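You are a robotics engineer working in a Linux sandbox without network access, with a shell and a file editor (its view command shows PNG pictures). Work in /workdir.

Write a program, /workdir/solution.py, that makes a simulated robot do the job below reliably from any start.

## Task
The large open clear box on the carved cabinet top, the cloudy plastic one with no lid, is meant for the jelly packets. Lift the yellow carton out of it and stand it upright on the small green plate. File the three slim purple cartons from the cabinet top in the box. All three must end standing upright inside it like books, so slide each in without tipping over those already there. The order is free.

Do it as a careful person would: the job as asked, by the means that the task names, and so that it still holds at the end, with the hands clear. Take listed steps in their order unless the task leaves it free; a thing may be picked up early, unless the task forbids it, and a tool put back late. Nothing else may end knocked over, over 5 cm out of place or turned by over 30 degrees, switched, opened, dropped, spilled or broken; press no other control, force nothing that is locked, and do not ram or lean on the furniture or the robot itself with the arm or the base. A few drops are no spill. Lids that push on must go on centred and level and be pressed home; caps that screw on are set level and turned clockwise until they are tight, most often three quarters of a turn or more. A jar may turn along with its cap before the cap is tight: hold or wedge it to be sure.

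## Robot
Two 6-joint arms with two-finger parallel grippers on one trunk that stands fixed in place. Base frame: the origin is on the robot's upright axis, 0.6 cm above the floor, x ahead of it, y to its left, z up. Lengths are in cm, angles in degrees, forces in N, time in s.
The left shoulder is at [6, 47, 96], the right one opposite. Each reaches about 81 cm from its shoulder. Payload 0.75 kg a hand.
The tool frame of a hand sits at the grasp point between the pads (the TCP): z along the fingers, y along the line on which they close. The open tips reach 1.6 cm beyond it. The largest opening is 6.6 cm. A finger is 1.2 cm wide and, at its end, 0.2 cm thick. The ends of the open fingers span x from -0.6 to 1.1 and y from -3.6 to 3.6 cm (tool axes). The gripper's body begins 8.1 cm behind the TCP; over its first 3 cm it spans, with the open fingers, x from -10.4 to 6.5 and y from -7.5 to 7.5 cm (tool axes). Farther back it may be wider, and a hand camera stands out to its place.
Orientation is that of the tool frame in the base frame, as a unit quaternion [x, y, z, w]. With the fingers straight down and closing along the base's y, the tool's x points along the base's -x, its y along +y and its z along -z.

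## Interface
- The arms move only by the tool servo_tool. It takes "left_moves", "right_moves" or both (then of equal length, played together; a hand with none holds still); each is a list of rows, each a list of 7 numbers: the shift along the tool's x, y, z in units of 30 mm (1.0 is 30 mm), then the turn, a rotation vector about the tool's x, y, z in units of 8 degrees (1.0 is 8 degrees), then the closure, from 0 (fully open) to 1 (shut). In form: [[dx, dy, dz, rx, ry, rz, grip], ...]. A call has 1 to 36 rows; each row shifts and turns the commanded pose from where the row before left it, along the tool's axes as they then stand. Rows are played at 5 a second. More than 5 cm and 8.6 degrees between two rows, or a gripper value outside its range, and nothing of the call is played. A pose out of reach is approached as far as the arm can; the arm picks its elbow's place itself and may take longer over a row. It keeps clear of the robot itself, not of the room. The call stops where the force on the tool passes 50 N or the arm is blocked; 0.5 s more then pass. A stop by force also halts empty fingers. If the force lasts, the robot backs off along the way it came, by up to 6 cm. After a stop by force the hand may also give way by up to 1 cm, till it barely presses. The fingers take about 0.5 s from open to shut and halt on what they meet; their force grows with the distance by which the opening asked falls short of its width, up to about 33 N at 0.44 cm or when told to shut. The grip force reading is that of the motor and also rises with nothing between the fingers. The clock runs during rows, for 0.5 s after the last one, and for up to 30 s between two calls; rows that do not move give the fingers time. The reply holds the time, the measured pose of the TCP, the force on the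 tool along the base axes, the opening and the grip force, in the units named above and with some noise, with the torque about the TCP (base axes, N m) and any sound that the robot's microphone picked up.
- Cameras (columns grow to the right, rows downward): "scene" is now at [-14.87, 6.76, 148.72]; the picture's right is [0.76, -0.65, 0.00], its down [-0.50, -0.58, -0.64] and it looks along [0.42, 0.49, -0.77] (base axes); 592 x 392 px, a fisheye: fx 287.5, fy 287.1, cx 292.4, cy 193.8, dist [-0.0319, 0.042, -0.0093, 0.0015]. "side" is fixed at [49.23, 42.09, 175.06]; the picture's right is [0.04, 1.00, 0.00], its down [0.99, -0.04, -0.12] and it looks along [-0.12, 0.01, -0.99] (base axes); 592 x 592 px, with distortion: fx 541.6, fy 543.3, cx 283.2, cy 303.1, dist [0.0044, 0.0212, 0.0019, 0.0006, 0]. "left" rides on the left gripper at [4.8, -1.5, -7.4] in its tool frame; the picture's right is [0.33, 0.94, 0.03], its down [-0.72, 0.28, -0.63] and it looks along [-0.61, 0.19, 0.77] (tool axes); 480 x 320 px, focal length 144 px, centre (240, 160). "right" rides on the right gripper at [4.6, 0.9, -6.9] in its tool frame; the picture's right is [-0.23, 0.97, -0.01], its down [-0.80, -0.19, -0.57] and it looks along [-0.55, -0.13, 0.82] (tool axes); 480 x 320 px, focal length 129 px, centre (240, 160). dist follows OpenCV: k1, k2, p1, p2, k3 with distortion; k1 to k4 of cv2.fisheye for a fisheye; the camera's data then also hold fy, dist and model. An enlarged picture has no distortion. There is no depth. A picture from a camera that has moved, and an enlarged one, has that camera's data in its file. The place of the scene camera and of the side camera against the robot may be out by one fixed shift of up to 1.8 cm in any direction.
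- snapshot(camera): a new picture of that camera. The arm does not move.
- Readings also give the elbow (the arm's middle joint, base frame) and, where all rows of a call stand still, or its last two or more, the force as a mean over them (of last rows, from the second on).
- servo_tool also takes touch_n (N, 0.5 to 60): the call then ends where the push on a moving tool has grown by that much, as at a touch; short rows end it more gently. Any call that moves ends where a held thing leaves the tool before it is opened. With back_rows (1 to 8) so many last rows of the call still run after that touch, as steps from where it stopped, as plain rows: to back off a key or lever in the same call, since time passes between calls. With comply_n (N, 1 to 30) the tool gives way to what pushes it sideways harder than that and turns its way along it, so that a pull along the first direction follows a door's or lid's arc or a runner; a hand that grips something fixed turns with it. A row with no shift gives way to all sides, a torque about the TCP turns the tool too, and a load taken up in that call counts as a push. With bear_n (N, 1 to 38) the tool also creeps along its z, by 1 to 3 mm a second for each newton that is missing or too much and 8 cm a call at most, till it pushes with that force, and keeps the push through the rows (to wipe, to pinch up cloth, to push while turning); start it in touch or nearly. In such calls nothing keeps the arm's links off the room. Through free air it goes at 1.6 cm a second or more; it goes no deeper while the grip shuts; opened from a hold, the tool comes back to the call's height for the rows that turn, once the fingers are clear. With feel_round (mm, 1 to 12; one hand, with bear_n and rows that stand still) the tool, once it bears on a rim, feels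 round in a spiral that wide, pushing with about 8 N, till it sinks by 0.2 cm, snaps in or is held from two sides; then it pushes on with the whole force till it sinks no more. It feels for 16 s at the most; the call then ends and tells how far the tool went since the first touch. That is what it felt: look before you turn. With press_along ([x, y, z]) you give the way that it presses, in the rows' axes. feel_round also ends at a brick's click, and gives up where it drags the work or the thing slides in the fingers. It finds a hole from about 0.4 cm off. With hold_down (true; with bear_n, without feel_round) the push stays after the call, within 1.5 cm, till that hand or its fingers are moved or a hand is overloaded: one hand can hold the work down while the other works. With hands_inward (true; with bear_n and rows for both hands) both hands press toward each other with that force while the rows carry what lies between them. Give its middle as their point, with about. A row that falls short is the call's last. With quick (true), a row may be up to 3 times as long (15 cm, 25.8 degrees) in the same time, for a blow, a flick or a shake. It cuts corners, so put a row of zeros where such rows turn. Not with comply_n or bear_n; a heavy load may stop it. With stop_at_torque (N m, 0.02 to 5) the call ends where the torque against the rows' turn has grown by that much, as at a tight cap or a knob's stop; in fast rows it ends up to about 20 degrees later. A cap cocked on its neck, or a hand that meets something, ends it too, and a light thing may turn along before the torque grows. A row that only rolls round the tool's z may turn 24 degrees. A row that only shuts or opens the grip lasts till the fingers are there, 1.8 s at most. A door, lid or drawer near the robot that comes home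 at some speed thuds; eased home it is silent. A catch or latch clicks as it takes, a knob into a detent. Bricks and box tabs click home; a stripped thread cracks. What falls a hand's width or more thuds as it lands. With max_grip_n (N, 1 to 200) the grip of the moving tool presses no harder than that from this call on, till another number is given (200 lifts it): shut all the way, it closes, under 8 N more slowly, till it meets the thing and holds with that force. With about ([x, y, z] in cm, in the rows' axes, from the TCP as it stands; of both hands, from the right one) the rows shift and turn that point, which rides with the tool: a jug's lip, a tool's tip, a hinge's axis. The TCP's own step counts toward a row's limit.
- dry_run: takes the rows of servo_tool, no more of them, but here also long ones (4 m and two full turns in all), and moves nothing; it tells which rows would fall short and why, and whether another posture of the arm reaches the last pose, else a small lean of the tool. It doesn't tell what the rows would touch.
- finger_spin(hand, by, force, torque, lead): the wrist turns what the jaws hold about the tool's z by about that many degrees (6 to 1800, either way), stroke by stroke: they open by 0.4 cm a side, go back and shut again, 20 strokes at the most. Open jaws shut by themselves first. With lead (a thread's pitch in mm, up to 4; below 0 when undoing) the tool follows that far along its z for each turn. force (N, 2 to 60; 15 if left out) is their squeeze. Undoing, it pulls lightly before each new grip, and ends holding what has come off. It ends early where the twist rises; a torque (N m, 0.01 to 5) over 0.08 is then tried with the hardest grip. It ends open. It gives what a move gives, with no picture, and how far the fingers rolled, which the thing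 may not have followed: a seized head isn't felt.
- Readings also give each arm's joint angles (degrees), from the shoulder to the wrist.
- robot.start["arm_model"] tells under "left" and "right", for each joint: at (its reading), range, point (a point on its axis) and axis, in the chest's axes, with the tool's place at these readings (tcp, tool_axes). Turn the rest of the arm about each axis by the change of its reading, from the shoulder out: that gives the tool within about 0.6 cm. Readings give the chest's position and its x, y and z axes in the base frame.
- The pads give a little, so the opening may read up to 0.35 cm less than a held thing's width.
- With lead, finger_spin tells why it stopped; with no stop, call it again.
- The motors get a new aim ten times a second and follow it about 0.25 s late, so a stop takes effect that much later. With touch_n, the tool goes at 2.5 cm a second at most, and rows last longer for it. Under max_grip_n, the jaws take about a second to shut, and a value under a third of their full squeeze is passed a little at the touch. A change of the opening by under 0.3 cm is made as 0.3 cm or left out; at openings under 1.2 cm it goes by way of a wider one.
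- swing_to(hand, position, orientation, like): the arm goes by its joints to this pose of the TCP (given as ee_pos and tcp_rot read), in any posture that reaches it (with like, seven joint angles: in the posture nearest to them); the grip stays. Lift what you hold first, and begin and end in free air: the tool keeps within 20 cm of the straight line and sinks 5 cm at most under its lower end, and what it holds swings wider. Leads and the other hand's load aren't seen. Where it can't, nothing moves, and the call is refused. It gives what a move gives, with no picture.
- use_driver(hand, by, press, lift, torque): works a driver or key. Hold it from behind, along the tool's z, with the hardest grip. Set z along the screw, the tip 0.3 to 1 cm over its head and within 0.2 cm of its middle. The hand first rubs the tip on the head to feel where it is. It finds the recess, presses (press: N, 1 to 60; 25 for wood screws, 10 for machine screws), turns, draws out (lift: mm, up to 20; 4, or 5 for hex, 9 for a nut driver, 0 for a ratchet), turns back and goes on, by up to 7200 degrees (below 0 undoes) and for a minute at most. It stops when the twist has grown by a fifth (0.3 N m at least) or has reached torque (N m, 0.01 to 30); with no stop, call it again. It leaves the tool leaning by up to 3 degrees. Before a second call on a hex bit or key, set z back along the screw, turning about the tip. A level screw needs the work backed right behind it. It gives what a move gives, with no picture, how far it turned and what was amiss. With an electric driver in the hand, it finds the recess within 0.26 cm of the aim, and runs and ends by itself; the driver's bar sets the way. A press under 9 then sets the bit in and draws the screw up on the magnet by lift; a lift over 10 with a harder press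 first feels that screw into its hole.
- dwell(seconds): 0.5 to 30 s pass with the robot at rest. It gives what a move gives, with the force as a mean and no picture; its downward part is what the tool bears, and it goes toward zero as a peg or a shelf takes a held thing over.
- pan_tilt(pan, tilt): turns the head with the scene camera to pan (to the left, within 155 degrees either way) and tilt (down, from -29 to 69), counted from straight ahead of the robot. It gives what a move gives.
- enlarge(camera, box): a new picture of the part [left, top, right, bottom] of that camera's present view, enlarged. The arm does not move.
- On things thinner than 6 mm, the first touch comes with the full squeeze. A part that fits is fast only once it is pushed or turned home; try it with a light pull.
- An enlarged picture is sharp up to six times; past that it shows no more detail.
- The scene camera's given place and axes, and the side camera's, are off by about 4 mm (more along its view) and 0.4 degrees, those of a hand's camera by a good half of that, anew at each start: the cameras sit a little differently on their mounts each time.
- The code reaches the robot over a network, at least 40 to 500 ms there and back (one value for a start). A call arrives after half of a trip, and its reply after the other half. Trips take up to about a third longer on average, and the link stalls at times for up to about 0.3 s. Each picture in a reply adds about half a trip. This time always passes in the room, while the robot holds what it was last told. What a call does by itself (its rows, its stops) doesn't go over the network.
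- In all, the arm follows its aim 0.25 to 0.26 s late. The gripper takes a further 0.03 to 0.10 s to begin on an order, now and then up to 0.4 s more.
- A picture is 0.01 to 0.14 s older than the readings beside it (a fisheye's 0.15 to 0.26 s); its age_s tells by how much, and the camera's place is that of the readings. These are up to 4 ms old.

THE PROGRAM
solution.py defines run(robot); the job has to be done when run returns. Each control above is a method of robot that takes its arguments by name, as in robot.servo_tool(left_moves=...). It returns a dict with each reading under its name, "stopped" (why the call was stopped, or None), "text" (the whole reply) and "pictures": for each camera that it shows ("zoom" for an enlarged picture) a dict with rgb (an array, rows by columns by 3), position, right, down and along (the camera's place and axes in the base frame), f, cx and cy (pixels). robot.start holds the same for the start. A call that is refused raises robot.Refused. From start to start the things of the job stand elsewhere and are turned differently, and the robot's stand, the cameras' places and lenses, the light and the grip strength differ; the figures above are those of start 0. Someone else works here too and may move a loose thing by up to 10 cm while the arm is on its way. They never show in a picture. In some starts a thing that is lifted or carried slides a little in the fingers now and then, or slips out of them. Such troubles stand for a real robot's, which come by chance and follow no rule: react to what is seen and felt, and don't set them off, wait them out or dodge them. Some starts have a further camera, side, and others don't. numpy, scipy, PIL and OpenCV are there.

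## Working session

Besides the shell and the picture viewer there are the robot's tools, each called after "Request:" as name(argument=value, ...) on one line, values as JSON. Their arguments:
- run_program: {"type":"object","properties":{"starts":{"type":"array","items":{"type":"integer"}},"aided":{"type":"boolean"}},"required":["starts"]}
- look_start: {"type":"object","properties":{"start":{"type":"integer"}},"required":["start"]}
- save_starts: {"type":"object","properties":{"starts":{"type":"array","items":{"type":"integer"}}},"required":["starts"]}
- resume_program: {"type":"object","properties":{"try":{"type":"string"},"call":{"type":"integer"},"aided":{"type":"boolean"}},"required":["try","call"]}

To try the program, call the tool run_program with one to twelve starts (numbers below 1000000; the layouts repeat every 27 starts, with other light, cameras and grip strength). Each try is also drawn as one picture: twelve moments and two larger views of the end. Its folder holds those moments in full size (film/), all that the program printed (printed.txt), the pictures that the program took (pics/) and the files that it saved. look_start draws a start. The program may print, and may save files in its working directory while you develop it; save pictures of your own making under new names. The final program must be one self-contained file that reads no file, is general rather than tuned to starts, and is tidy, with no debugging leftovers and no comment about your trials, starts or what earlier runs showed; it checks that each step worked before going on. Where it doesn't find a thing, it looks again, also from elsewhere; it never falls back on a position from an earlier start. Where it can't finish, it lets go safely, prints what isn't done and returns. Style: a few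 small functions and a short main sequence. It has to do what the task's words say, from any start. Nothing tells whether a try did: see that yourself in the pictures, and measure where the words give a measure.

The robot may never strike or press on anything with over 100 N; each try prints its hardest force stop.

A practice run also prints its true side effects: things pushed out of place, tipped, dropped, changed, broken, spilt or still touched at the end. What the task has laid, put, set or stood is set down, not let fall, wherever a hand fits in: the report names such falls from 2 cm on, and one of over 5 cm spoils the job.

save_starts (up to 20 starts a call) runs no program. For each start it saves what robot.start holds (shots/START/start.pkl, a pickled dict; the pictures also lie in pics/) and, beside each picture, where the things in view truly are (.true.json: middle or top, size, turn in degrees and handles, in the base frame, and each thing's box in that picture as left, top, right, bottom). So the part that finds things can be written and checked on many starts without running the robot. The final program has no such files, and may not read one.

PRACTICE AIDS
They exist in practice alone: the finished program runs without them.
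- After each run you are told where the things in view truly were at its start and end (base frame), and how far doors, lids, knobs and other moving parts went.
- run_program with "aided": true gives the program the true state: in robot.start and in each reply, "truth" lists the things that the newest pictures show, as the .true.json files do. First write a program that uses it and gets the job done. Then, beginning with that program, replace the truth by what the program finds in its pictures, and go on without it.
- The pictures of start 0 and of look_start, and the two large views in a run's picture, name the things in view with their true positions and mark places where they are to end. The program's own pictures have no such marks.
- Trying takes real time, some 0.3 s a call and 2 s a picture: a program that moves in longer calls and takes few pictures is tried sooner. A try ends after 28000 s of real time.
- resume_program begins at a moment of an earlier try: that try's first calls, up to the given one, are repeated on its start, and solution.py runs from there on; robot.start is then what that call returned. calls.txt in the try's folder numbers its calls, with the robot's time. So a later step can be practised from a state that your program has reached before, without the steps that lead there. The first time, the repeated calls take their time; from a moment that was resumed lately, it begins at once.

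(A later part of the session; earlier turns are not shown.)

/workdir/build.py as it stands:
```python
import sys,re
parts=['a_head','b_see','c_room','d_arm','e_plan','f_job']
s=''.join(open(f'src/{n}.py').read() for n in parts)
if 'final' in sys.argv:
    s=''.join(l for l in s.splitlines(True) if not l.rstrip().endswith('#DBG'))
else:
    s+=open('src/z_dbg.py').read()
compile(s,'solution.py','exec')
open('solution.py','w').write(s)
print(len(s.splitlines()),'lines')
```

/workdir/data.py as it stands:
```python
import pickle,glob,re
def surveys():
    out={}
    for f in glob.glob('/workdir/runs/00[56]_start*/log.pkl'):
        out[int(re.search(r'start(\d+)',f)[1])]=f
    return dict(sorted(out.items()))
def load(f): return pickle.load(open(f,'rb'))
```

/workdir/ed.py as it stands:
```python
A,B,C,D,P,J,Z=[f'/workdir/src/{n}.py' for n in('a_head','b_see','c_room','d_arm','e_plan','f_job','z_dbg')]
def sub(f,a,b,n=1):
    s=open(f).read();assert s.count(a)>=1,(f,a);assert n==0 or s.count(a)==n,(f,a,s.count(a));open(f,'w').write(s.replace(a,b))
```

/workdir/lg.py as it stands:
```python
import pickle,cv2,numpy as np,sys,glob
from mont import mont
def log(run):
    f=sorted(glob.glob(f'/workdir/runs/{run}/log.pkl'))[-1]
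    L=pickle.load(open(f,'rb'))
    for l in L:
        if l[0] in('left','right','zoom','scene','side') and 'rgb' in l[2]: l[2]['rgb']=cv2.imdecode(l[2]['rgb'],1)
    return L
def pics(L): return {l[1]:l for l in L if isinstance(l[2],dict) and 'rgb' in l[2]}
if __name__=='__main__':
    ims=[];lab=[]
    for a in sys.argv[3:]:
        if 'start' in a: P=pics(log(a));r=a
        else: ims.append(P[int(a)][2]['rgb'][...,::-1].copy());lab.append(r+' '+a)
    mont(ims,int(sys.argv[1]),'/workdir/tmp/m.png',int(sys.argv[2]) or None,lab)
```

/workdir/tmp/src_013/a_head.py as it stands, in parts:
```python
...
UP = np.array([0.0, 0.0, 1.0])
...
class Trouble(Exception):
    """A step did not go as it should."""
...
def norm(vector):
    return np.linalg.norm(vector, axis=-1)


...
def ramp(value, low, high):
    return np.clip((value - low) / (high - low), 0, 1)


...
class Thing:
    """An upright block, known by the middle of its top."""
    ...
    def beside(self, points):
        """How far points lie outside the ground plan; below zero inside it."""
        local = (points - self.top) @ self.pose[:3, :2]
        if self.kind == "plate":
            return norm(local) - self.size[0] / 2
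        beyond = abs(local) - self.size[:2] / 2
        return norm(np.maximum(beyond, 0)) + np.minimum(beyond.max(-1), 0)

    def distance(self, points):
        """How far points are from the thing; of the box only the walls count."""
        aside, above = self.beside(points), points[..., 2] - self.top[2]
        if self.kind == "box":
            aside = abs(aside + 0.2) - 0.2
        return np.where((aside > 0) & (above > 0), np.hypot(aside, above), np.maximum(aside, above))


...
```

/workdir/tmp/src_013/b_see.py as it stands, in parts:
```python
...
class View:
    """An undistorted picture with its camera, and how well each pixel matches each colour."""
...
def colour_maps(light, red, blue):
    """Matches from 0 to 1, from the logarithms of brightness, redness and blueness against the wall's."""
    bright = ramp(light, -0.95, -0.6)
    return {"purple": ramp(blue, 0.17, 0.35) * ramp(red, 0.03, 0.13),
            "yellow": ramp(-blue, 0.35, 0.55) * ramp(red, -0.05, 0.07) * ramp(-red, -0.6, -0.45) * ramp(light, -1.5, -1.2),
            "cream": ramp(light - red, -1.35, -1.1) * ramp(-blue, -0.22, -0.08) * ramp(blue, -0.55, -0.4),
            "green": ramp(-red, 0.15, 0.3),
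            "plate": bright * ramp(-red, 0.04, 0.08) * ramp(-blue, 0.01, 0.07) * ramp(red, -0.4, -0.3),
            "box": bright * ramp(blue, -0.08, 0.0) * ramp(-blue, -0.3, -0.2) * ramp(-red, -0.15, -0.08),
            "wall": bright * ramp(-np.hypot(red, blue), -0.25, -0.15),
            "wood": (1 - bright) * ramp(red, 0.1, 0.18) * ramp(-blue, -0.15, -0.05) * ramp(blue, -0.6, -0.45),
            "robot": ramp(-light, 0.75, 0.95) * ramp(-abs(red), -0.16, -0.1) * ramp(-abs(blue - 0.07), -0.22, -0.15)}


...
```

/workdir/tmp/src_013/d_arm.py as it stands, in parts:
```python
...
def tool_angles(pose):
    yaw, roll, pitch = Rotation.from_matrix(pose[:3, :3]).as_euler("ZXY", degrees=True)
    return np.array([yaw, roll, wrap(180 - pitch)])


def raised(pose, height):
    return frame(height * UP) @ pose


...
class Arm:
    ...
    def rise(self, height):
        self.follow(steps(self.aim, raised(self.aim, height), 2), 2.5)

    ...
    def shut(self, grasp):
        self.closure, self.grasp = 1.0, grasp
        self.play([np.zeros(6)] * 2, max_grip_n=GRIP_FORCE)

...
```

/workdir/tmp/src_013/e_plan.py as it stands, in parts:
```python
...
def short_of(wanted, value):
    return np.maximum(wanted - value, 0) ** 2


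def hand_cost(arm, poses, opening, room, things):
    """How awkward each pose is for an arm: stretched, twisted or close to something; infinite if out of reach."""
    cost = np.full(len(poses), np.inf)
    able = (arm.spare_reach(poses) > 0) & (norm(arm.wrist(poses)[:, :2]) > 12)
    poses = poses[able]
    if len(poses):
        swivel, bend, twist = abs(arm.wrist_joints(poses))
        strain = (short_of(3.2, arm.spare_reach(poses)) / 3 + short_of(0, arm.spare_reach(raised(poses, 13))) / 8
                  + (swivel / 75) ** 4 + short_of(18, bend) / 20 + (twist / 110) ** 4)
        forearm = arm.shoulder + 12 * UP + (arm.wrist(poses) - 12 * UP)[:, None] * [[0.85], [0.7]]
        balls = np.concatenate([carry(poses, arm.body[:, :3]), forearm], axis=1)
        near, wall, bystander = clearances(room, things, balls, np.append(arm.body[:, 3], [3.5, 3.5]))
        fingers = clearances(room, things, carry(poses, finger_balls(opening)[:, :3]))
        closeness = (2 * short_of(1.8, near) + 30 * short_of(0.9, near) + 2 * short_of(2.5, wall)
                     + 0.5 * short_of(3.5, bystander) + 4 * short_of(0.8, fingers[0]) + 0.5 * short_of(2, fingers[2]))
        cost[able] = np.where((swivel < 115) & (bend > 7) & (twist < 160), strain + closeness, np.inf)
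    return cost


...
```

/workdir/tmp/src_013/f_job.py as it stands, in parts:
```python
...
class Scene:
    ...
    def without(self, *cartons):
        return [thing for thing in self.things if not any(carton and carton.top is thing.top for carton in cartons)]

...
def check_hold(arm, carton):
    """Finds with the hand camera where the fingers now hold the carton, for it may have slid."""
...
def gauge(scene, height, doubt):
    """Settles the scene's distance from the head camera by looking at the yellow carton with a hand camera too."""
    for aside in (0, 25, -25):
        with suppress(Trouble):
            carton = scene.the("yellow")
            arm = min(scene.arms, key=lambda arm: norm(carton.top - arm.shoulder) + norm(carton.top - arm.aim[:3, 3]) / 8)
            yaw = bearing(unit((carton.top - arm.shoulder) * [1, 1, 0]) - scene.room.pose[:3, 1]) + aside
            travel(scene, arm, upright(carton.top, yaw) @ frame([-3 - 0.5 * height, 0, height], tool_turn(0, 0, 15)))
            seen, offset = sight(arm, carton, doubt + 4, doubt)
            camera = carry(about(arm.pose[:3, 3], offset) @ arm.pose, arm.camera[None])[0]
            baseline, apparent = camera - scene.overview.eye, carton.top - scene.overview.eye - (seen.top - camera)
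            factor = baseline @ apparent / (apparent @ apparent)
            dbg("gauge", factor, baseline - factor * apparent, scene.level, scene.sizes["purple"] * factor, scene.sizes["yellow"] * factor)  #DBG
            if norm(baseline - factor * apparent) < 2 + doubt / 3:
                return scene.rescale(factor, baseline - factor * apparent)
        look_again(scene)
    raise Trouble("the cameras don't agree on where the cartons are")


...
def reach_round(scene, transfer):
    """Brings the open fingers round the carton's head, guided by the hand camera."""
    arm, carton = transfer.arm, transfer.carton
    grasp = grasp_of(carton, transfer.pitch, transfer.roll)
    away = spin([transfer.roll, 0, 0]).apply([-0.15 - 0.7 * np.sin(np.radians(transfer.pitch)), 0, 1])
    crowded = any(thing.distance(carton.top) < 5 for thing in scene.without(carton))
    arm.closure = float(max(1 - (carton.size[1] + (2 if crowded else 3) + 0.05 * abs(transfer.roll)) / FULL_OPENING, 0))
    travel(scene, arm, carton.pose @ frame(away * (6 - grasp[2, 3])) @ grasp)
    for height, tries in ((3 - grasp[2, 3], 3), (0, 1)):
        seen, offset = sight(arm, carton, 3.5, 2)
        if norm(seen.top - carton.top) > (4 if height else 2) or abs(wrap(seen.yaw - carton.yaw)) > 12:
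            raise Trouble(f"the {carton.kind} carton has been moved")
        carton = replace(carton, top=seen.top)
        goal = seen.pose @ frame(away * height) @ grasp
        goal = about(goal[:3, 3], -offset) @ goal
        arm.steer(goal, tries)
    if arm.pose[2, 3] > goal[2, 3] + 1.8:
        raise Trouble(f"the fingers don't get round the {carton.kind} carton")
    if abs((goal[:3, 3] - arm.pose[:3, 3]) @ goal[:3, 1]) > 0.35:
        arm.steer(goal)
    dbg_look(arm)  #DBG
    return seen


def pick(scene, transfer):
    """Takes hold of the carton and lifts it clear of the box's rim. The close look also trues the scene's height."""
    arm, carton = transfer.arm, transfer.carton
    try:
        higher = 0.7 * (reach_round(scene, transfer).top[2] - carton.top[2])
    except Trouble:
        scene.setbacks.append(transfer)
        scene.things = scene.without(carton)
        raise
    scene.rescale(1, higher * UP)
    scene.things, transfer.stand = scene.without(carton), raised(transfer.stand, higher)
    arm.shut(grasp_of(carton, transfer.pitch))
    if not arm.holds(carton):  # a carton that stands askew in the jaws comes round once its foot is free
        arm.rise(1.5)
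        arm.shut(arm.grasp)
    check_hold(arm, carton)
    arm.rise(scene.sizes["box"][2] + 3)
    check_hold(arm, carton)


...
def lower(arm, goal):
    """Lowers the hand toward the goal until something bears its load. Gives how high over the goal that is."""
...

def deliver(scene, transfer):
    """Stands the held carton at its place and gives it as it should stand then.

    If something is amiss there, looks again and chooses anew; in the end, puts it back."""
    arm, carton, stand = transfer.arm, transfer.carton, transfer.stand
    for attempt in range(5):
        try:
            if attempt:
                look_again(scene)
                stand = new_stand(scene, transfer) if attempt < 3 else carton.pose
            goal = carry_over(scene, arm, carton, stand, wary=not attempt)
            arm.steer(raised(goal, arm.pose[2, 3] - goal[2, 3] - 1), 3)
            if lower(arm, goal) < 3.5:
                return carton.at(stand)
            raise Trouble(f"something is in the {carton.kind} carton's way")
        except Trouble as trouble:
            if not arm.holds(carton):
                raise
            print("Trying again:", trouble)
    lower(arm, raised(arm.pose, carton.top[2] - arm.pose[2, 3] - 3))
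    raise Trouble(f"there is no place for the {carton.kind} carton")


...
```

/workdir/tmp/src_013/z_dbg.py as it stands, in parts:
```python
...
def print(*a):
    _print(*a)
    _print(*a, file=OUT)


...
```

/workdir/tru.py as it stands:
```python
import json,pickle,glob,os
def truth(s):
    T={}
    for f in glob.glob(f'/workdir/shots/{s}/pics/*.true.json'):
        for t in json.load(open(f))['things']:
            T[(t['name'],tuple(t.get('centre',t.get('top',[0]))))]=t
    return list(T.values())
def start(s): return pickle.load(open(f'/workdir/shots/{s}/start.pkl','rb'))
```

```bash
cd /workdir && cat > t8.py <<'E'
from ov import *
import ov,sys,glob
from multiprocessing import Pool
def one(d):
  r=d[5:];L=log(r);P=pics(L);out=[]
  for h in [l for l in L if l[0]=='hold']:
    pose,c,grasp=h[2]
    if c['kind']!=sys.argv[1] or h[1] not in P: continue
    c=Thing(c['kind'],c['top'],c['yaw'],c['size'])
    class A:pass
    a=A();a.pose=pose;a.grasp=grasp;a.holds=lambda c:True;v=View(P[h[1]][2]);a.look=lambda:v
    Q=[];ov.dbg_look=lambda *a:Q.append(a[-1])
    T=[t for t in P[h[1]][3] if t['name'][:5] in('jelly','dried')]
    if not T: continue
    t=min(T,key=lambda t:norm(np.array(t['centre'])-pose[:3,3]))
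    check_hold(a,c)
    true=t['centre'][2]+t['size'][2]/2-pose[2,3]
    out.append((r,h[1],Q[0],-a.grasp[2,3]-true,-a.grasp[2,3],tool_angles(a.grasp)[2]-tool_angles(grasp)[2],tool_angles(grasp)[2]))
  return out
R=sum(Pool(2).map(one,sorted(glob.glob('runs/01[2-3]_*'))),[])
a=np.array([x[2:] for x in R]);print(len(a),np.percentile(a,[1,10,50,90,99],axis=0))
for x in sorted(R,key=lambda x:x[2])[:6]+sorted(R,key=lambda x:-abs(x[3]))[:6]:print(x[:2],np.array(x[2:]))
E
python3 t8.py purple; python3 - <<'E'
from ed import *
sub(B,'''ramp(blue, 0.17, 0.35) * ramp(red, 0.03, 0.13),''','''ramp(blue * faded, 0.17, 0.35) * ramp(red * faded, 0.03, 0.13),''')
sub(B,'''    bright = ramp(light, -0.95, -0.6)
''','''    bright, faded = ramp(light, -0.95, -0.6), 1 + ramp(light, -1.2, -0.7) * ramp(-light, 0.3, 0.5)
''')
E
python3 t8.py purple; python3 t7.py
```

```text
157 [[ 0.27 -0.81  0.88 -2.58 -6.63]
 [ 0.61 -0.46  1.7  -0.91  4.99]
 [ 0.85 -0.08  1.98 -0.01 15.  ]
 [ 0.99  0.41  2.42  1.13 40.01]
 [ 1.    0.84  2.91  3.28 50.  ]]
('012_start26', 140) [ 0.    0.46  1.57  0.   45.  ]
('013_start13', 161) [ 0.   -0.06  1.87  0.   50.  ]
('012_start17', 87) [ 0.48 -0.13  2.14  0.59 24.86]
('012_start8', 148) [ 0.51  0.32  2.08 -0.34 13.68]
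('013_start6', 112) [ 0.53  0.47  2.48 -0.73 43.98]
('013_start6', 108) [ 0.55  0.03  2.3  -0.12 45.  ]
('013_start51', 65) [ 0.65 -1.39  0.72  3.51 10.  ]
('013_start13', 165) [ 0.86  0.92  1.88 -0.19 51.28]
('012_start17', 85) [ 0.65  0.89  2.27 -0.02 24.89]
('012_start8', 120) [ 0.77 -0.84  1.16  0.77 11.62]
('012_start17', 83) [ 0.61  0.8   2.3  -0.11 25.  ]
('013_start51', 132) [ 0.65 -0.79  1.52  1.2   5.  ]
157 [[ 0.29 -0.52  1.41 -3.   -6.63]
 [ 0.74 -0.37  1.75 -0.94  4.99]
 [ 0.93 -0.03  2.04 -0.02 15.  ]
 [ 1.    0.43  2.41  0.94 40.01]
 [ 1.    0.83  2.88  2.53 50.  ]]
('012_start26', 140) [ 0.    0.46  1.57  0.   45.  ]
('013_start13', 161) [ 0.   -0.06  1.87  0.   50.  ]
('013_start6', 108) [ 0.52  0.09  2.36 -0.34 45.  ]
('013_start6', 112) [ 0.53  0.47  2.48 -0.73 43.98]
('013_start52', 113) [ 0.55  0.47  2.21 -0.99 38.28]
('013_start6', 110) [ 0.58 -0.03  2.55 -1.16 44.88]
('013_start13', 165) [ 0.86  0.92  1.88 -0.19 51.28]
('012_start17', 85) [ 0.79  0.84  2.22  0.22 24.89]
('013_start16', 43) [ 0.84  0.82  3.02 -3.68 10.  ]
('012_start26', 142) [ 0.8   0.79  1.81  0.39 45.  ]
('012_start17', 83) [ 0.74  0.73  2.23  0.13 25.  ]
('013_start13', 109) [ 0.92  0.7   1.86 -0.23 45.98]
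173 [[1.42 0.1  0.   0.01]
 [1.64 0.19 0.05 0.15]
 [1.89 0.57 0.26 0.79]
 [1.98 1.1  0.56 2.45]
 [1.99 1.52 0.81 4.28]]
('013_start13', 180) [1.19 0.53 0.71 0.79]
('012_start26', 136) [1.37 0.39 0.2  1.32]
('013_start13', 153) [1.45 1.34 0.2  0.68]
('012_start13', 173) [1.47 1.25 0.14 0.03]
('012_start13', 164) [1.5  1.31 0.02 0.82]
('012_start17', 74) [1.54 0.58 0.33 0.79]
('012_start13', 176) [1.55 1.28 0.04 0.13]
('012_start13', 167) [1.56 1.46 0.11 0.88]
```

```bash
cd /workdir && (cd tmp && rm -rf old && mkdir old && cp -r src_013 old/src) && python3 - <<'E'
from ed import *
sub(A,'''        """How far points are from the thing; of the box only the walls count."""
        aside, above = self.beside(points), points[..., 2] - self.top[2]
        if self.kind == "box":
            aside = abs(aside + 0.2) - 0.2
''','''        """How far sets of points are from the thing, or from the box's walls for a set that reaches down into it."""
        aside, above = self.beside(points), points[..., 2] - self.top[2]
        if self.kind == "box":
            aside = np.where((aside * (above < 0)).sum(-1, keepdims=True) < 0, -aside - 0.4, aside)
''')
sub(P,"4 * short_of(0.8, fingers[0])","3 * short_of(0.9, fingers[0])")
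sub(J,"crowded = any(thing.distance(carton.top) < 5 for thing in scene.without(carton))","crowded = any(thing.distance(carton.top[None] - UP) < 5 for thing in scene.without(carton))")
sub(J,'''        arm.rise(1.5)
        arm.shut(arm.grasp)
    check_hold(arm, carton)
    arm.rise(scene.sizes["box"][2] + 3)
    check_hold(arm, carton)
''','''        with suppress(Trouble):
            arm.rise(1.5)
        arm.shut(arm.grasp)
    check_hold(arm, carton)
    arm.rise(scene.sizes["box"][2] + 3)
    check_hold(arm, carton)
    if arm.grasp[2, 3] > -0.2:
        put_down(arm, carton)
        raise Trouble(f"the {carton.kind} carton has slid to the fingertips")
''')
sub(J,'''    lower(arm, raised(arm.pose, carton.top[2] - arm.pose[2, 3] - 3))
''','''    put_down(arm, carton)
''')
sub(J,'''def deliver(scene, transfer):''','''def put_down(arm, carton):
    """Lowers a held carton straight down to the height that it was taken from."""
    lower(arm, raised(arm.pose, carton.top[2] + arm.grasp[2, 3] - arm.pose[2, 3]))


def deliver(scene, transfer):''')
E
sed 's#src/{n}#tmp/src_013/{n}#' e5.py > e5o.py; (python3 e5o.py > tmp/e5_old.txt &  python3 e5.py > tmp/e5_new.txt; wait); diff <(sed 's/ [0-9.]*s$//' tmp/e5_old.txt) <(sed 's/ [0-9.]*s$//' tmp/e5_new.txt) | grep '^[<>]' | sort -k2,2n -s
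```

```text
< 0 []  | yL p10 r0 P c0.0 | pL p10 r0 B+0 c0.1 | pL p15 r0 B+0 c0.4 | pL p5 r0 B+0 c0.5
> 0 []  | yL p10 r0 P c0.0 | pL p10 r0 B+0 c0.1 | pL p15 r0 B+0 c0.5 | pL p0 r0 B+0 c0.6
< 1 []  | yL p25 r-8 P c2.8 | pL p20 r0 B+0 c1.7 | pR p30 r0 B+0 c2.4 | pR p15 r-12 B+0 c7.3
> 1 []  | yL p25 r-8 P c2.8 | pL p20 r0 B+0 c1.7 | pR p30 r0 B+0 c2.6 | pR p15 r-12 B+0 c7.3
< 2 []  | yL p25 r0 P c0.4 | pL p10 r-4 B+0 c2.2 | pL p40 r-4 B+0 c4.1 | pR p45 r0 B+0 c7.8
> 2 []  | yL p20 r-4 P c0.6 | pL p10 r-4 B+0 c2.3 | pL p40 r-4 B+0 c4.2 | pR p40 r0 B+0 c10.6
< 3 []  | yL p15 r0 P c0.3 | pL p15 r0 B+0 c0.7 | pL p15 r0 B+0 c0.9 | pL p0 r0 B+0 c3.0
> 3 []  | yL p15 r0 P c0.3 | pL p15 r0 B+0 c0.7 | pL p15 r0 B+0 c1.0 | pL p0 r0 B+0 c3.2
< 4 []  | yL p20 r-4 P c2.3 | pR p0 r0 B+0 c0.5 | pR p5 r0 B+0 c0.4 | pL p10 r0 B+0 c2.1
> 4 []  | yL p20 r-4 P c2.3 | pR p0 r0 B+0 c0.5 | pR p5 r0 B+0 c0.4 | pL p10 r0 B+0 c2.3
< 5 []  | yL p25 r0 P c0.4 | pL p10 r0 B-0 c0.4 | pR p30 r0 B-0 c4.5 | pR p45 r0 B+4 c9.7
> 5 []  | yL p20 r-4 P c0.7 | pL p10 r0 B-0 c0.5 | pR p30 r0 B-0 c3.8 | pR p50 r0 B+4 c11.9
< 6 []  | yL p20 r0 P c0.2 | pL p20 r0 B+0 c0.4 | pL p15 r-4 B+0 c2.6 | pL p45 r-4 B+0 c8.0
> 6 []  | yL p20 r4 P c0.5 | pL p20 r0 B-4 c2.2 | pL p20 r-4 B+4 c2.6 | pL p40 r-8 B+0 c7.5
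< 7 []  | yL p15 r0 P c0.5 | pL p20 r4 B+4 c3.4 | pR p30 r0 B+0 c7.0 | pL p30 r-4 B+0 c5.1 | pR p30 r0 B+0 c6.5
> 7 []  | yL p15 r0 P c0.5 | pL p20 r4 B+4 c3.5 | pR p30 r0 B+0 c7.0 | pL p25 r-8 B+0 c4.8 | pR p30 r0 B+0 c6.5
< 8 []  | yL p-10 r0 P c2.1 | pL p15 r-4 B+0 c4.7 | pR p10 r0 R(32,-3) c6.5 | pL p20 r0 B+0 c0.4 | pR p25 r8 B+0 c6.7
> 8 []  | yL p-10 r0 P c2.1 | pR p10 r0 R(32,-3) c6.4 | pL p20 r0 B+0 c0.4 | pR p25 r8 B+0 c6.8 | pL p15 r-4 B+0 c7.2
< 9 []  | yL p35 r-8 P c4.0 | pR p10 r0 B+0 c0.2 | pR p20 r0 B+0 c0.5 | pL p20 r0 B+0 c2.1
> 9 []  | yL p35 r-8 P c4.0 | pR p10 r0 B+0 c0.3 | pR p20 r0 B+0 c0.5 | pL p20 r0 B+0 c2.2
< 10 []  | yL p45 r-8 P c6.5 | pR p30 r0 B+0 c1.3 | pR p15 r8 B+0 c2.6 | pL p30 r0 B-4 c4.4
> 10 []  | yL p40 r-8 P c6.6 | pR p25 r0 B+0 c1.4 | pR p15 r8 B+0 c2.7 | pL p30 r0 B+4 c4.8
< 11 []  | yL p35 r-4 P c1.7 | pL p20 r-4 B+0 c2.1 | pR p25 r-4 B+0 c3.0 | pR p30 r0 B+4 c4.5
> 11 []  | yL p30 r-4 P c2.0 | pL p20 r-4 B+0 c2.2 | pR p25 r-4 B+0 c3.1 | pR p30 r0 B+4 c4.6
< 12 []  | yR p30 r0 R(50,2) c9.1 | yL p25 r0 P c0.4 | pR p20 r0 B+0 c0.2 | pR p10 r0 B+0 c0.4 | pR p0 r0 B+0 c0.7
> 12 []  | yR p30 r4 R(50,2) c9.4 | yL p25 r0 P c0.4 | pR p20 r0 B+0 c0.2 | pR p10 r0 B+0 c0.5 | pR p0 r0 B+0 c0.8
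< 13 []  | yL p10 r0 P c0.0 | pL p-5 r-4 B+0 c1.6 | pR p10 r0 R(50,-12) c12.5 | pL p45 r0 B+0 c4.3 | pR p15 r24 R(50,-12) c26.6 | pL p45 r0 B+0 c5.9
> 13 []  | yL p10 r0 P c0.0 | pL p-10 r-4 B+0 c1.9 | pR p10 r0 R(50,-12) c10.9 | pL p45 r0 B+0 c4.4 | pR p15 r24 R(50,-12) c27.3 | pL p45 r0 B-4 c6.6
< 14 []  | yL p35 r-8 P c3.8 | pR p15 r0 B+0 c0.2 | pR p5 r0 B+0 c0.6 | pL p25 r-12 B+0 c7.3
> 14 []  | yL p35 r-8 P c3.8 | pR p15 r0 B+0 c0.2 | pR p0 r0 B+0 c0.7 | pL p30 r-8 B+4 c7.3
< 16 []  | yL p10 r0 P c0.0 | pL p10 r0 B+0 c0.1 | pL p20 r0 B+0 c1.9 | pL p5 r4 B+0 c4.4
> 16 []  | yL p10 r0 P c0.0 | pL p10 r0 B+0 c0.1 | pL p20 r0 B+0 c1.9 | pL p0 r-4 B+0 c7.8
< 17 []  | yL p10 r0 P c0.0 | pL p10 r0 B+0 c0.4 | pR p10 r0 R(44,-7) c6.9 | pL p25 r0 B+0 c0.6 | pR p5 r0 R(44,-7) c8.0 | pL p20 r0 B+0 c1.7
> 17 []  | yL p10 r0 P c0.0 | pL p10 r0 B+0 c0.5 | pR p10 r0 R(44,-7) c8.2 | pL p25 r0 B+0 c0.6 | pR p5 r0 R(44,-7) c8.2 | pL p20 r0 B+0 c1.8
< 18 []  | yL p20 r0 P c0.4 | pL p5 r0 B+0 c0.4 | pR p20 r0 B+0 c2.0 | pR p30 r0 B+0 c5.0
> 18 []  | yL p20 r0 P c0.4 | pL p5 r0 B+0 c0.5 | pR p20 r0 B+0 c2.2 | pR p35 r0 B+0 c5.1
< 20 []  | yL p5 r0 P c0.2 | pR p5 r0 B+0 c0.5 | pL p0 r-4 B+0 c0.9 | pR p20 r0 B+4 c6.7
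> 20 []  | yL p5 r0 P c0.2 | pR p5 r0 B+0 c0.6 | pL p0 r-4 B+0 c1.0 | pR p20 r0 B+4 c6.7
< 21 []  | yL p10 r0 P c0.0 | pL p-5 r0 B+0 c1.0 | pR p30 r0 R(48,1) c7.2 | pL p15 r4 B+0 c1.1 | pR p25 r0 R(48,1) c7.1 | pL p20 r0 B+0 c0.4
> 21 []  | yL p10 r0 P c0.0 | pL p-5 r0 B+0 c1.2 | pR p30 r0 R(48,1) c7.3 | pL p15 r4 B+0 c1.3 | pR p25 r0 R(48,1) c7.1 | pL p20 r0 B+0 c0.4
< 22 []  | yL p25 r0 P c1.1 | pL p15 r-4 B+0 c2.2 | pR p20 r-4 R(47,-2) c9.6 | pL p40 r0 B-4 c9.0 | pR p20 r0 R(47,-2) c8.2 | pL p30 r0 B+0 c1.2
> 22 []  | yL p20 r-4 P c1.1 | pL p15 r-4 B+0 c2.4 | pR p20 r-4 R(47,-2) c9.6 | pL p40 r0 B-4 c9.1 | pR p20 r0 R(47,-2) c8.2 | pL p30 r0 B+0 c1.1
< 25 []  | yR p30 r0 B-75 c12.3 | yL p45 r4 P c3.6 | pR p20 r0 B+0 c0.2 | pR p10 r0 B+0 c0.5 | pL p45 r0 B+0 c9.0
> 25 []  | yR p30 r-4 B-75 c14.4 | yL p45 r0 P c4.2 | pR p20 r0 B+0 c0.2 | pR p10 r0 B+0 c0.6 | pL p35 r-8 B+0 c10.5
< 26 []  | yR p10 r0 B-75 c13.6 | yL p40 r4 P c4.4 | pR p0 r0 B+0 c0.3 | pR p15 r0 B+0 c0.6 | pR p45 r-8 B+0 c35.0
> 26 []  | yR p10 r0 B-75 c13.9 | yL p35 r4 P c4.7 | pR p0 r0 B+0 c0.4 | pR p15 r0 B+0 c0.7 | pR p45 r-8 B+4 c43.0
< 43 []  | yL p10 r0 P c0.1 | pL p10 r0 B-0 c0.1 | pL p20 r0 B-0 c1.8 | pL p5 r4 B-0 c4.3
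> 43 []  | yL p10 r0 P c0.1 | pL p10 r0 B-0 c0.1 | pL p20 r0 B-0 c1.9 | pL p0 r-4 B-0 c6.9
```

```bash
cd /workdir && python3 - <<'E'
from ed import *
sub(A,"(above < 0)).sum","(above < 3)).sum")
sub(P,"3 * short_of(0.9, fingers[0])","3.5 * short_of(0.8, fingers[0])")
E
(python3 e5.py 0 1 2 3 4 5 6 7 8 9 10 11 12 > tmp/e5_a.txt &  python3 e5.py 13 14 16 17 18 20 21 22 25 26 43 > tmp/e5_b.txt; wait); cat tmp/e5_a.txt tmp/e5_b.txt > tmp/e5_new.txt; diff <(sed 's/ [0-9.]*s$//;s/ c[0-9.]*//g' tmp/e5_old.txt) <(sed 's/ [0-9.]*s$//;s/ c[0-9.]*//g' tmp/e5_new.txt) | grep '^[<>]' | sort -k2,2n -s; grep '^\(16\|26\|5\|8\) ' tmp/e5_new.txt; python3 build.py
```

```text
< 2 []  | yL p25 r0 P | pL p10 r-4 B+0 | pL p40 r-4 B+0 | pR p45 r0 B+0
> 2 []  | yL p25 r0 P | pL p10 r-4 B+0 | pL p40 r-4 B+0 | pR p40 r0 B+0
< 5 []  | yL p25 r0 P | pL p10 r0 B-0 | pR p30 r0 B-0 | pR p45 r0 B+4
> 5 []  | yL p25 r0 P | pL p10 r0 B-0 | pR p30 r0 B-0 | pR p50 r0 B+4
< 6 []  | yL p20 r0 P | pL p20 r0 B+0 | pL p15 r-4 B+0 | pL p45 r-4 B+0
> 6 []  | yL p20 r0 P | pL p20 r0 B-4 | pL p20 r-4 B+4 | pL p40 r-8 B+0
< 7 []  | yL p15 r0 P | pL p20 r4 B+4 | pR p30 r0 B+0 | pL p30 r-4 B+0 | pR p30 r0 B+0
> 7 []  | yL p15 r0 P | pL p20 r4 B+4 | pR p30 r0 B+0 | pL p25 r-8 B+0 | pR p30 r0 B+0
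< 8 []  | yL p-10 r0 P | pL p15 r-4 B+0 | pR p10 r0 R(32,-3) | pL p20 r0 B+0 | pR p25 r8 B+0
> 8 []  | yL p-10 r0 P | pR p10 r0 R(32,-3) | pL p20 r0 B+0 | pR p25 r8 B+0 | pL p15 r-4 B+0
< 10 []  | yL p45 r-8 P | pR p30 r0 B+0 | pR p15 r8 B+0 | pL p30 r0 B-4
> 10 []  | yL p45 r-8 P | pR p30 r0 B+0 | pR p15 r8 B+0 | pL p30 r0 B+4
< 13 []  | yL p10 r0 P | pL p-5 r-4 B+0 | pR p10 r0 R(50,-12) | pL p45 r0 B+0 | pR p15 r24 R(50,-12) | pL p45 r0 B+0
> 13 []  | yL p10 r0 P | pL p-5 r-4 B+0 | pR p15 r0 R(50,-7) | pL p35 r8 B+0 | pR p15 r24 R(50,-7) | pL p35 r8 B+0
< 14 []  | yL p35 r-8 P | pR p15 r0 B+0 | pR p5 r0 B+0 | pL p25 r-12 B+0
> 14 []  | yL p35 r-8 P | pR p15 r0 B+0 | pR p5 r0 B+0 | pL p30 r-8 B+4
< 16 []  | yL p10 r0 P | pL p10 r0 B+0 | pL p20 r0 B+0 | pL p5 r4 B+0
> 16 []  | yL p10 r0 P | pL p10 r0 B+0 | pL p20 r0 B+0 | pL p0 r-4 B+0
< 17 []  | yL p10 r0 P | pL p10 r0 B+0 | pR p10 r0 R(44,-7) | pL p25 r0 B+0 | pR p5 r0 R(44,-7) | pL p20 r0 B+0
> 17 []  | yL p10 r0 P | pL p10 r0 B+0 | pR p10 r0 R(43,-5) | pL p20 r4 B+0 | pR p5 r0 R(44,-7) | pL p25 r0 B+0
< 25 []  | yR p30 r0 B-75 | yL p45 r4 P | pR p20 r0 B+0 | pR p10 r0 B+0 | pL p45 r0 B+0
> 25 []  | yR p30 r0 B-75 | yL p45 r4 P | pR p20 r0 B+0 | pR p10 r0 B+0 | pL p35 r-8 B+0
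< 26 []  | yR p10 r0 B-75 | yL p40 r4 P | pR p0 r0 B+0 | pR p15 r0 B+0 | pR p45 r-8 B+0
> 26 []  | yR p10 r0 B-75 | yL p40 r4 P | pR p0 r0 B+0 | pR p15 r0 B+0 | pR p45 r-8 B+4
< 43 []  | yL p10 r0 P | pL p10 r0 B-0 | pL p20 r0 B-0 | pL p5 r4 B-0
> 43 []  | yL p10 r0 P | pL p10 r0 B-0 | pL p20 r0 B-0 | pL p0 r-4 B-0
5 []  | yL p25 r0 P c0.4 | pL p10 r0 B-0 c0.4 | pR p30 r0 B-0 c3.6 | pR p50 r0 B+4 c11.6 9.7s
8 []  | yL p-10 r0 P c2.1 | pR p10 r0 R(32,-3) c6.4 | pL p20 r0 B+0 c0.4 | pR p25 r8 B+0 c6.5 | pL p15 r-4 B+0 c7.0 11.5s
16 []  | yL p10 r0 P c0.0 | pL p10 r0 B+0 c0.1 | pL p20 r0 B+0 c1.7 | pL p0 r-4 B+0 c7.5 0.3s
26 []  | yR p10 r0 B-75 c13.6 | yL p40 r4 P c4.4 | pR p0 r0 B+0 c0.3 | pR p15 r0 B+0 c0.6 | pR p45 r-8 B+4 c42.9 2.6s
1307 lines
```

Request:
run_program(starts=[16,53,54,55,56,57,58,59,60,61,62,63], aided=true)

```text
start 16: the program ran to its end; ended at 219 s after 133 calls; force stops 0; side effects: none; picture: runs/014_start16/film.png
truly, at the start (base frame, cm): dried mango box middle [38.7, 52.6, 75.5], turned -134.0 degrees; small plate middle [8.4, 72.2, 67.9], turned 134.0 degrees; jelly powder box middle [25.6, 59.0, 72.5], turned 43.0 degrees; jelly powder box middle [66.4, 29.6, 72.5], turned 176.0 degrees; jelly powder box middle [50.8, 40.5, 72.5], turned -42.0 degrees; food box middle [38.7, 52.6, 72.9], turned -44.0 degrees
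truly, at the end (base frame, cm): dried mango box middle [8.5, 72.4, 76.5], turned -91.0 degrees; small plate middle [8.5, 72.4, 67.9], turned 134.0 degrees; jelly powder box middle [33.0, 56.0, 73.0], turned 47.0 degrees; jelly powder box middle [43.0, 48.4, 73.0], turned -133.0 degrees; jelly powder box middle [38.3, 52.5, 73.0], turned 45.0 degrees
truly, parts that move: carved cabinet right door turns from 0 (shut) to 100 (open) degrees: 0 at the start, 0 to 0 on the way, 0 at the end; carved cabinet left door turns from 0 (shut) to 100 (open) degrees: 0 at the start, 0 to 0 on the way, 0 at the end
Trying again: something has been moved

start 53: the program ran to its end; ended at 337 s after 211 calls; force stops 0; side effects: none; picture: runs/014_start53/film.png
truly, at the start (base frame, cm): dried mango box middle [50.5, -10.2, 68.0], turned 175.0 degrees; small plate middle [55.8, 26.6, 61.1], turned 67.0 degrees; jelly powder box middle [50.6, 6.3, 65.3], turned 54.0 degrees; food box top [50.5, -10.2, 60.6], turned -95.0 degrees; jelly powder box middle [58.5, -39.0, 65.3], turned 75.0 degrees; jelly powder box middle [47.5, -38.7, 65.3], turned -122.0 degrees; food box middle [50.5, -10.2, 65.6], turned -95.0 degrees; vase middle [45.0, -58.8, 69.5], turned 179.0 degrees
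truly, at the end (base frame, cm): dried mango box middle [56.2, 26.6, 68.7], turned -80.0 degrees; small plate middle [56.2, 26.5, 61.1], turned 67.0 degrees; jelly powder box middle [50.3, -1.6, 65.7], turned -179.0 degrees; food box top [49.6, -8.4, 60.6], turned -99.0 degrees; jelly powder box middle [50.1, -7.6, 65.7], turned -10.0 degrees; jelly powder box middle [49.0, -13.8, 65.7], turned 174.0 degrees
truly, parts that move: carved cabinet left door turns from 0 (shut) to 100 (open) degrees: 0 at the start, 0 to 0 on the way, 0 at the end; carved cabinet right door turns from 0 (shut) to 100 (open) degrees: 0 at the start, 0 to 0 on the way, 0 at the end
Trying again: the purple carton has slid to the fingertips

start 54: the program ran to its end; ended at 215 s after 128 calls; force stops 0; side effects: none; picture: runs/014_start54/film.png
truly, at the start (base frame, cm): dried mango box middle [42.9, 41.0, 74.9], turned -176.0 degrees; small plate middle [40.9, 75.5, 67.2], turned 155.0 degrees; jelly powder box middle [36.6, 57.6, 71.9], turned 167.0 degrees; food box top [42.9, 41.0, 66.7], turned -86.0 degrees; jelly powder box middle [41.8, 9.0, 71.9], turned -151.0 degrees; jelly powder box middle [56.6, 23.6, 71.9], turned -150.0 degrees; food box middle [42.9, 41.0, 72.2], turned -86.0 degrees; vase middle [48.4, -10.7, 76.6], turned -172.0 degrees; winter melon tea can middle [58.2, 60.7, 72.9], turned 149.0 degrees
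truly, at the end (base frame, cm): dried mango box middle [40.9, 75.5, 75.7], turned -139.0 degrees; small plate middle [40.8, 75.4, 67.2], turned 154.0 degrees; jelly powder box middle [43.2, 40.8, 72.3], turned -176.0 degrees; jelly powder box middle [43.5, 34.1, 72.3], turned -177.0 degrees; jelly powder box middle [42.5, 47.4, 72.3], turned -176.0 degrees
truly, parts that move: carved cabinet left door turns from 0 (shut) to 100 (open) degrees: 0 at the start, 0 to 0 on the way, 0 at the end; carved cabinet right door turns from 0 (shut) to 100 (open) degrees: 0 at the start, 0 to 0 on the way, 0 at the end

start 55: the program ran to its end; ended at 220 s after 131 calls; force stops 0; side effects: none; picture: runs/014_start55/film.png
truly, at the start (base frame, cm): dried mango box middle [52.1, 0.2, 73.6], turned -174.0 degrees; small plate middle [50.9, 40.5, 66.1], turned -77.0 degrees; jelly powder box middle [56.9, 16.3, 70.7], turned 149.0 degrees; food box top [52.1, 0.2, 65.6], turned -84.0 degrees; jelly powder box middle [63.7, -23.5, 70.7], turned 39.0 degrees; jelly powder box middle [58.7, -15.1, 70.7], turned -60.0 degrees; food box middle [52.1, 0.2, 71.0], turned -84.0 degrees; vase middle [58.9, -44.3, 75.2], turned 149.0 degrees
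truly, at the end (base frame, cm): dried mango box middle [50.8, 40.3, 74.6], turned -170.0 degrees; small plate middle [50.8, 40.4, 66.1], turned -77.0 degrees; jelly powder box middle [51.7, 6.0, 71.1], turned -177.0 degrees; food box top [52.1, 0.2, 65.6], turned -84.0 degrees; jelly powder box middle [52.3, 0.7, 71.1], turned -4.0 degrees; jelly powder box middle [52.4, -5.7, 71.1], turned -174.0 degrees
truly, parts that move: carved cabinet left door turns from 0 (shut) to 100 (open) degrees: 0 at the start, 0 to 0 on the way, 0 at the end; carved cabinet right door turns from 0 (shut) to 100 (open) degrees: 0 at the start, 0 to 0 on the way, 0 at the end

start 56: the program ran to its end; ended at 50 s after 24 calls; force stops 0; side effects: none; picture: runs/014_start56/film.png
truly, at the start (base frame, cm): dried mango box middle [55.2, 7.5, 76.2], turned -177.0 degrees; small plate middle [60.4, 38.9, 68.5], turned 143.0 degrees; jelly powder box middle [60.1, 23.8, 73.2], turned -126.0 degrees; food box top [55.2, 7.5, 68.0], turned -87.0 degrees; jelly powder box middle [61.5, -28.1, 73.2], turned -43.0 degrees; jelly powder box middle [49.6, -9.7, 73.2], turned -34.0 degrees; food box middle [55.2, 7.5, 73.6], turned -87.0 degrees; toilet roll middle [68.4, -15.2, 72.7], turned 156.0 degrees
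truly, at the end (base frame, cm): dried mango box middle [55.2, 7.5, 76.2], turned -177.0 degrees; small plate middle [60.4, 38.9, 68.5], turned 143.0 degrees; jelly powder box middle [60.1, 23.8, 73.2], turned -126.0 degrees; jelly powder box middle [61.5, -28.1, 73.2], turned -43.0 degrees; jelly powder box middle [49.6, -9.7, 73.2], turned -34.0 degrees
Giving up: the cameras don't agree on where the cartons are
Not done: a yellow carton is not in its place
Not done: a purple carton is not in its place
Not done: a purple carton is not in its place
Not done: a purple carton is not in its place

start 57: the program ran to its end; ended at 220 s after 126 calls; force stops 0; side effects: none; picture: runs/014_start57/film.png
truly, at the start (base frame, cm): dried mango box middle [45.8, 47.1, 73.2], turned -140.0 degrees; small plate middle [24.5, 71.8, 65.8], turned -79.0 degrees; jelly powder box middle [32.1, 57.4, 70.3], turned 46.0 degrees; jelly powder box middle [54.3, 32.4, 70.3], turned 48.0 degrees; jelly powder box middle [42.8, 27.3, 70.3], turned 177.0 degrees; food box middle [45.8, 47.1, 70.6], turned -50.0 degrees; plum wine bottle middle [66.3, 24.3, 76.3], turned -154.0 degrees
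truly, at the end (base frame, cm): dried mango box middle [24.4, 72.1, 74.2], turned -153.0 degrees; small plate middle [24.6, 72.0, 65.8], turned -79.0 degrees; jelly powder box middle [50.1, 41.7, 70.7], turned -142.0 degrees; jelly powder box middle [46.1, 46.5, 70.7], turned 39.0 degrees; jelly powder box middle [42.3, 51.2, 70.7], turned -141.0 degrees
truly, parts that move: carved cabinet left door turns from 0 (shut) to 100 (open) degrees: 0 at the start, 0 to 0 on the way, 0 at the end

start 58: the program ran to its end; ended at 221 s after 141 calls; force stops 0; side effects: none; picture: runs/014_start58/film.png
truly, at the start (base frame, cm): dried mango box middle [39.5, -5.2, 66.9], turned 177.0 degrees; small plate middle [41.1, 21.8, 60.1], turned 1.0 degrees; jelly powder box middle [41.9, 10.4, 64.2], turned 8.0 degrees; food box top [39.5, -5.2, 59.6], turned -93.0 degrees; jelly powder box middle [39.6, -30.4, 64.2], turned 88.0 degrees; jelly powder box middle [41.4, -22.1, 64.2], turned -33.0 degrees; food box middle [39.5, -5.2, 64.5], turned -93.0 degrees; fish sauce bottle middle [46.8, -52.0, 71.3], turned -135.0 degrees; vase middle [33.8, -55.4, 68.3], turned 143.0 degrees
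truly, at the end (base frame, cm): dried mango box middle [41.8, 22.2, 67.6], turned -154.0 degrees; small plate middle [41.2, 21.1, 60.1], turned 2.0 degrees; jelly powder box middle [39.2, -0.3, 64.6], turned -5.0 degrees; food box top [39.5, -5.8, 59.6], turned -93.0 degrees; jelly powder box middle [39.2, -11.2, 64.6], turned -3.0 degrees; jelly powder box middle [39.4, -5.8, 64.6], turned 5.0 degrees
truly, parts that move: carved cabinet left door turns from 0 (shut) to 100 (open) degrees: 0 at the start, 0 to 0 on the way, 0 at the end; carved cabinet right door turns from 0 (shut) to 100 (open) degrees: 0 at the start, 0 to 0 on the way, 0 at the end
Trying again: something has been moved

start 59: the program ran to its end; ended at 252 s after 141 calls; force stops 0; side effects: none; picture: runs/014_start59/film.png
truly, at the start (base frame, cm): dried mango box middle [51.8, 6.4, 84.7], turned -178.0 degrees; small plate middle [58.9, 46.0, 76.1], turned -163.0 degrees; jelly powder box middle [45.2, 27.0, 81.3], turned 89.0 degrees; jelly powder box middle [54.3, -30.0, 81.3], turned 135.0 degrees; jelly powder box middle [60.0, -17.5, 81.3], turned 14.0 degrees; food box middle [51.8, 6.4, 81.7], turned -88.0 degrees; rock sugar jar middle [69.5, -27.3, 80.2], turned -50.0 degrees
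truly, at the end (base frame, cm): dried mango box middle [59.1, 45.7, 85.5], turned 179.0 degrees; small plate middle [59.2, 45.9, 76.1], turned -161.0 degrees; jelly powder box middle [51.2, 12.7, 81.8], turned -178.0 degrees; food box top [51.5, 6.5, 75.5], turned -86.0 degrees; jelly powder box middle [52.7, 6.5, 81.8], turned -172.0 degrees; jelly powder box middle [51.4, -0.1, 81.8], turned 8.0 degrees
truly, parts that move: carved cabinet left door turns from 0 (shut) to 100 (open) degrees: 0 at the start, 0 to 0 on the way, 0 at the end; second shower gel bottle flip lid turns from 0 (shut) to 150 (open) degrees: -0 at the start, -0 to -0 on the way, -0 at the end; carved cabinet right door turns from 0 (shut) to 100 (open) degrees: 0 at the start, 0 to 0 on the way, 0 at the end
Trying again: the right arm stopped in row 5 (right hand): the held thing left the tool; the commanded pose is now the measured one

start 60: the program ran to its end; ended at 185 s after 131 calls; force stops 0; side effects: none; picture: runs/014_start60/film.png
truly, at the start (base frame, cm): dried mango box middle [48.0, 54.0, 84.9], turned -134.0 degrees; small plate middle [16.0, 77.9, 76.2], turned 33.0 degrees; jelly powder box middle [23.0, 57.0, 81.5], turned 63.0 degrees; jelly powder box middle [75.6, 29.3, 81.5], turned 20.0 degrees; jelly powder box middle [55.1, 34.2, 81.5], turned -175.0 degrees; food box middle [48.0, 54.0, 81.9], turned -44.0 degrees
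truly, at the end (base frame, cm): dried mango box middle [16.2, 78.4, 85.8], turned -109.0 degrees; small plate middle [16.3, 78.3, 76.2], turned 34.0 degrees; jelly powder box middle [42.2, 58.3, 82.0], turned 46.0 degrees; jelly powder box middle [47.3, 54.4, 82.0], turned 47.0 degrees; jelly powder box middle [51.7, 49.6, 82.0], turned -136.0 degrees

start 61: the program ran to its end; ended at 280 s after 163 calls; force stops 0; side effects: none; picture: runs/014_start61/film.png
truly, at the start (base frame, cm): dried mango box middle [50.4, 4.9, 70.7], turned 173.0 degrees; small plate middle [58.4, 30.4, 63.4], turned 85.0 degrees; jelly powder box middle [60.7, 20.6, 67.8], turned 12.0 degrees; food box top [50.4, 4.9, 62.9], turned -97.0 degrees; jelly powder box middle [57.5, -24.4, 67.8], turned 157.0 degrees; jelly powder box middle [53.5, -13.0, 67.8], turned 21.0 degrees; food box middle [50.4, 4.9, 68.1], turned -97.0 degrees; vase middle [47.9, -38.7, 72.2], turned -157.0 degrees; soy sauce bottle middle [58.7, -43.1, 73.0], turned -78.0 degrees
truly, at the end (base frame, cm): dried mango box middle [59.1, 30.7, 71.5], turned -169.0 degrees; small plate middle [59.2, 30.7, 63.4], turned 80.0 degrees; jelly powder box middle [50.8, 9.5, 68.2], turned -5.0 degrees; food box top [49.5, 3.5, 62.9], turned -92.0 degrees; jelly powder box middle [50.6, 3.5, 68.2], turned 164.0 degrees; jelly powder box middle [49.7, -2.2, 68.2], turned -7.0 degrees
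truly, parts that move: carved cabinet left door turns from 0 (shut) to 100 (open) degrees: 0 at the start, 0 to 0 on the way, 0 at the end; carved cabinet right door turns from 0 (shut) to 100 (open) degrees: 0 at the start, 0 to 0 on the way, 0 at the end

start 62: the program ran to its end; ended at 261 s after 155 calls; force stops 0; side effects: none; picture: runs/014_start62/film.png
truly, at the start (base frame, cm): dried mango box middle [46.1, 6.2, 66.2], turned -173.0 degrees; small plate middle [32.9, 33.7, 59.6], turned 36.0 degrees; jelly powder box middle [41.7, 19.9, 63.6], turned -170.0 degrees; food box top [46.1, 6.2, 59.0], turned -83.0 degrees; jelly powder box middle [50.7, -23.9, 63.6], turned -140.0 degrees; jelly powder box middle [35.1, -13.6, 63.6], turned 29.0 degrees; food box middle [46.1, 6.2, 63.9], turned -83.0 degrees; vase middle [49.5, -43.4, 67.7], turned -168.0 degrees
truly, at the end (base frame, cm): dried mango box middle [33.1, 33.8, 66.9], turned -30.0 degrees; small plate middle [33.0, 33.7, 59.6], turned 36.0 degrees; jelly powder box middle [43.3, 11.7, 64.0], turned -172.0 degrees; jelly powder box middle [45.1, 0.9, 64.0], turned -172.0 degrees; jelly powder box middle [45.2, 5.6, 64.0], turned -172.0 degrees
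truly, parts that move: carved cabinet left door turns from 0 (shut) to 100 (open) degrees: 0 at the start, 0 to 0 on the way, 0 at the end; carved cabinet right door turns from 0 (shut) to 100 (open) degrees: 0 at the start, 0 to 0 on the way, 0 at the end

start 63: the program ran to its end; ended at 278 s after 144 calls; force stops 0; side effects: none; picture: runs/014_start63/film.png
truly, at the start (base frame, cm): dried mango box middle [50.8, -4.5, 73.7], turned 178.0 degrees; small plate middle [58.0, 30.8, 66.2], turned 166.0 degrees; jelly powder box middle [51.4, 17.7, 70.8], turned -157.0 degrees; food box top [50.8, -4.5, 65.6], turned -92.0 degrees; jelly powder box middle [54.9, -37.4, 70.8], turned 47.0 degrees; jelly powder box middle [57.6, -22.6, 70.8], turned -116.0 degrees; food box middle [50.8, -4.5, 71.1], turned -92.0 degrees; sesame jar middle [47.8, 51.7, 69.8], turned -134.0 degrees
truly, at the end (base frame, cm): dried mango box middle [58.2, 30.4, 74.4], turned 150.0 degrees; small plate middle [58.2, 30.6, 66.2], turned 167.0 degrees; jelly powder box middle [50.6, 1.7, 71.2], turned 175.0 degrees; jelly powder box middle [50.8, -10.9, 71.2], turned -2.0 degrees; jelly powder box middle [51.5, -4.4, 71.2], turned 175.0 degrees
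truly, parts that move: carved cabinet left door turns from 0 (shut) to 100 (open) degrees: 0 at the start, 0 to 0 on the way, 0 at the end; carved cabinet right door turns from 0 (shut) to 100 (open) degrees: 0 at the start, 0 to 0 on the way, 0 at the end
Trying again: the left arm stopped in row 6 (left hand): the held thing left the tool; the commanded pose is now the measured one
```

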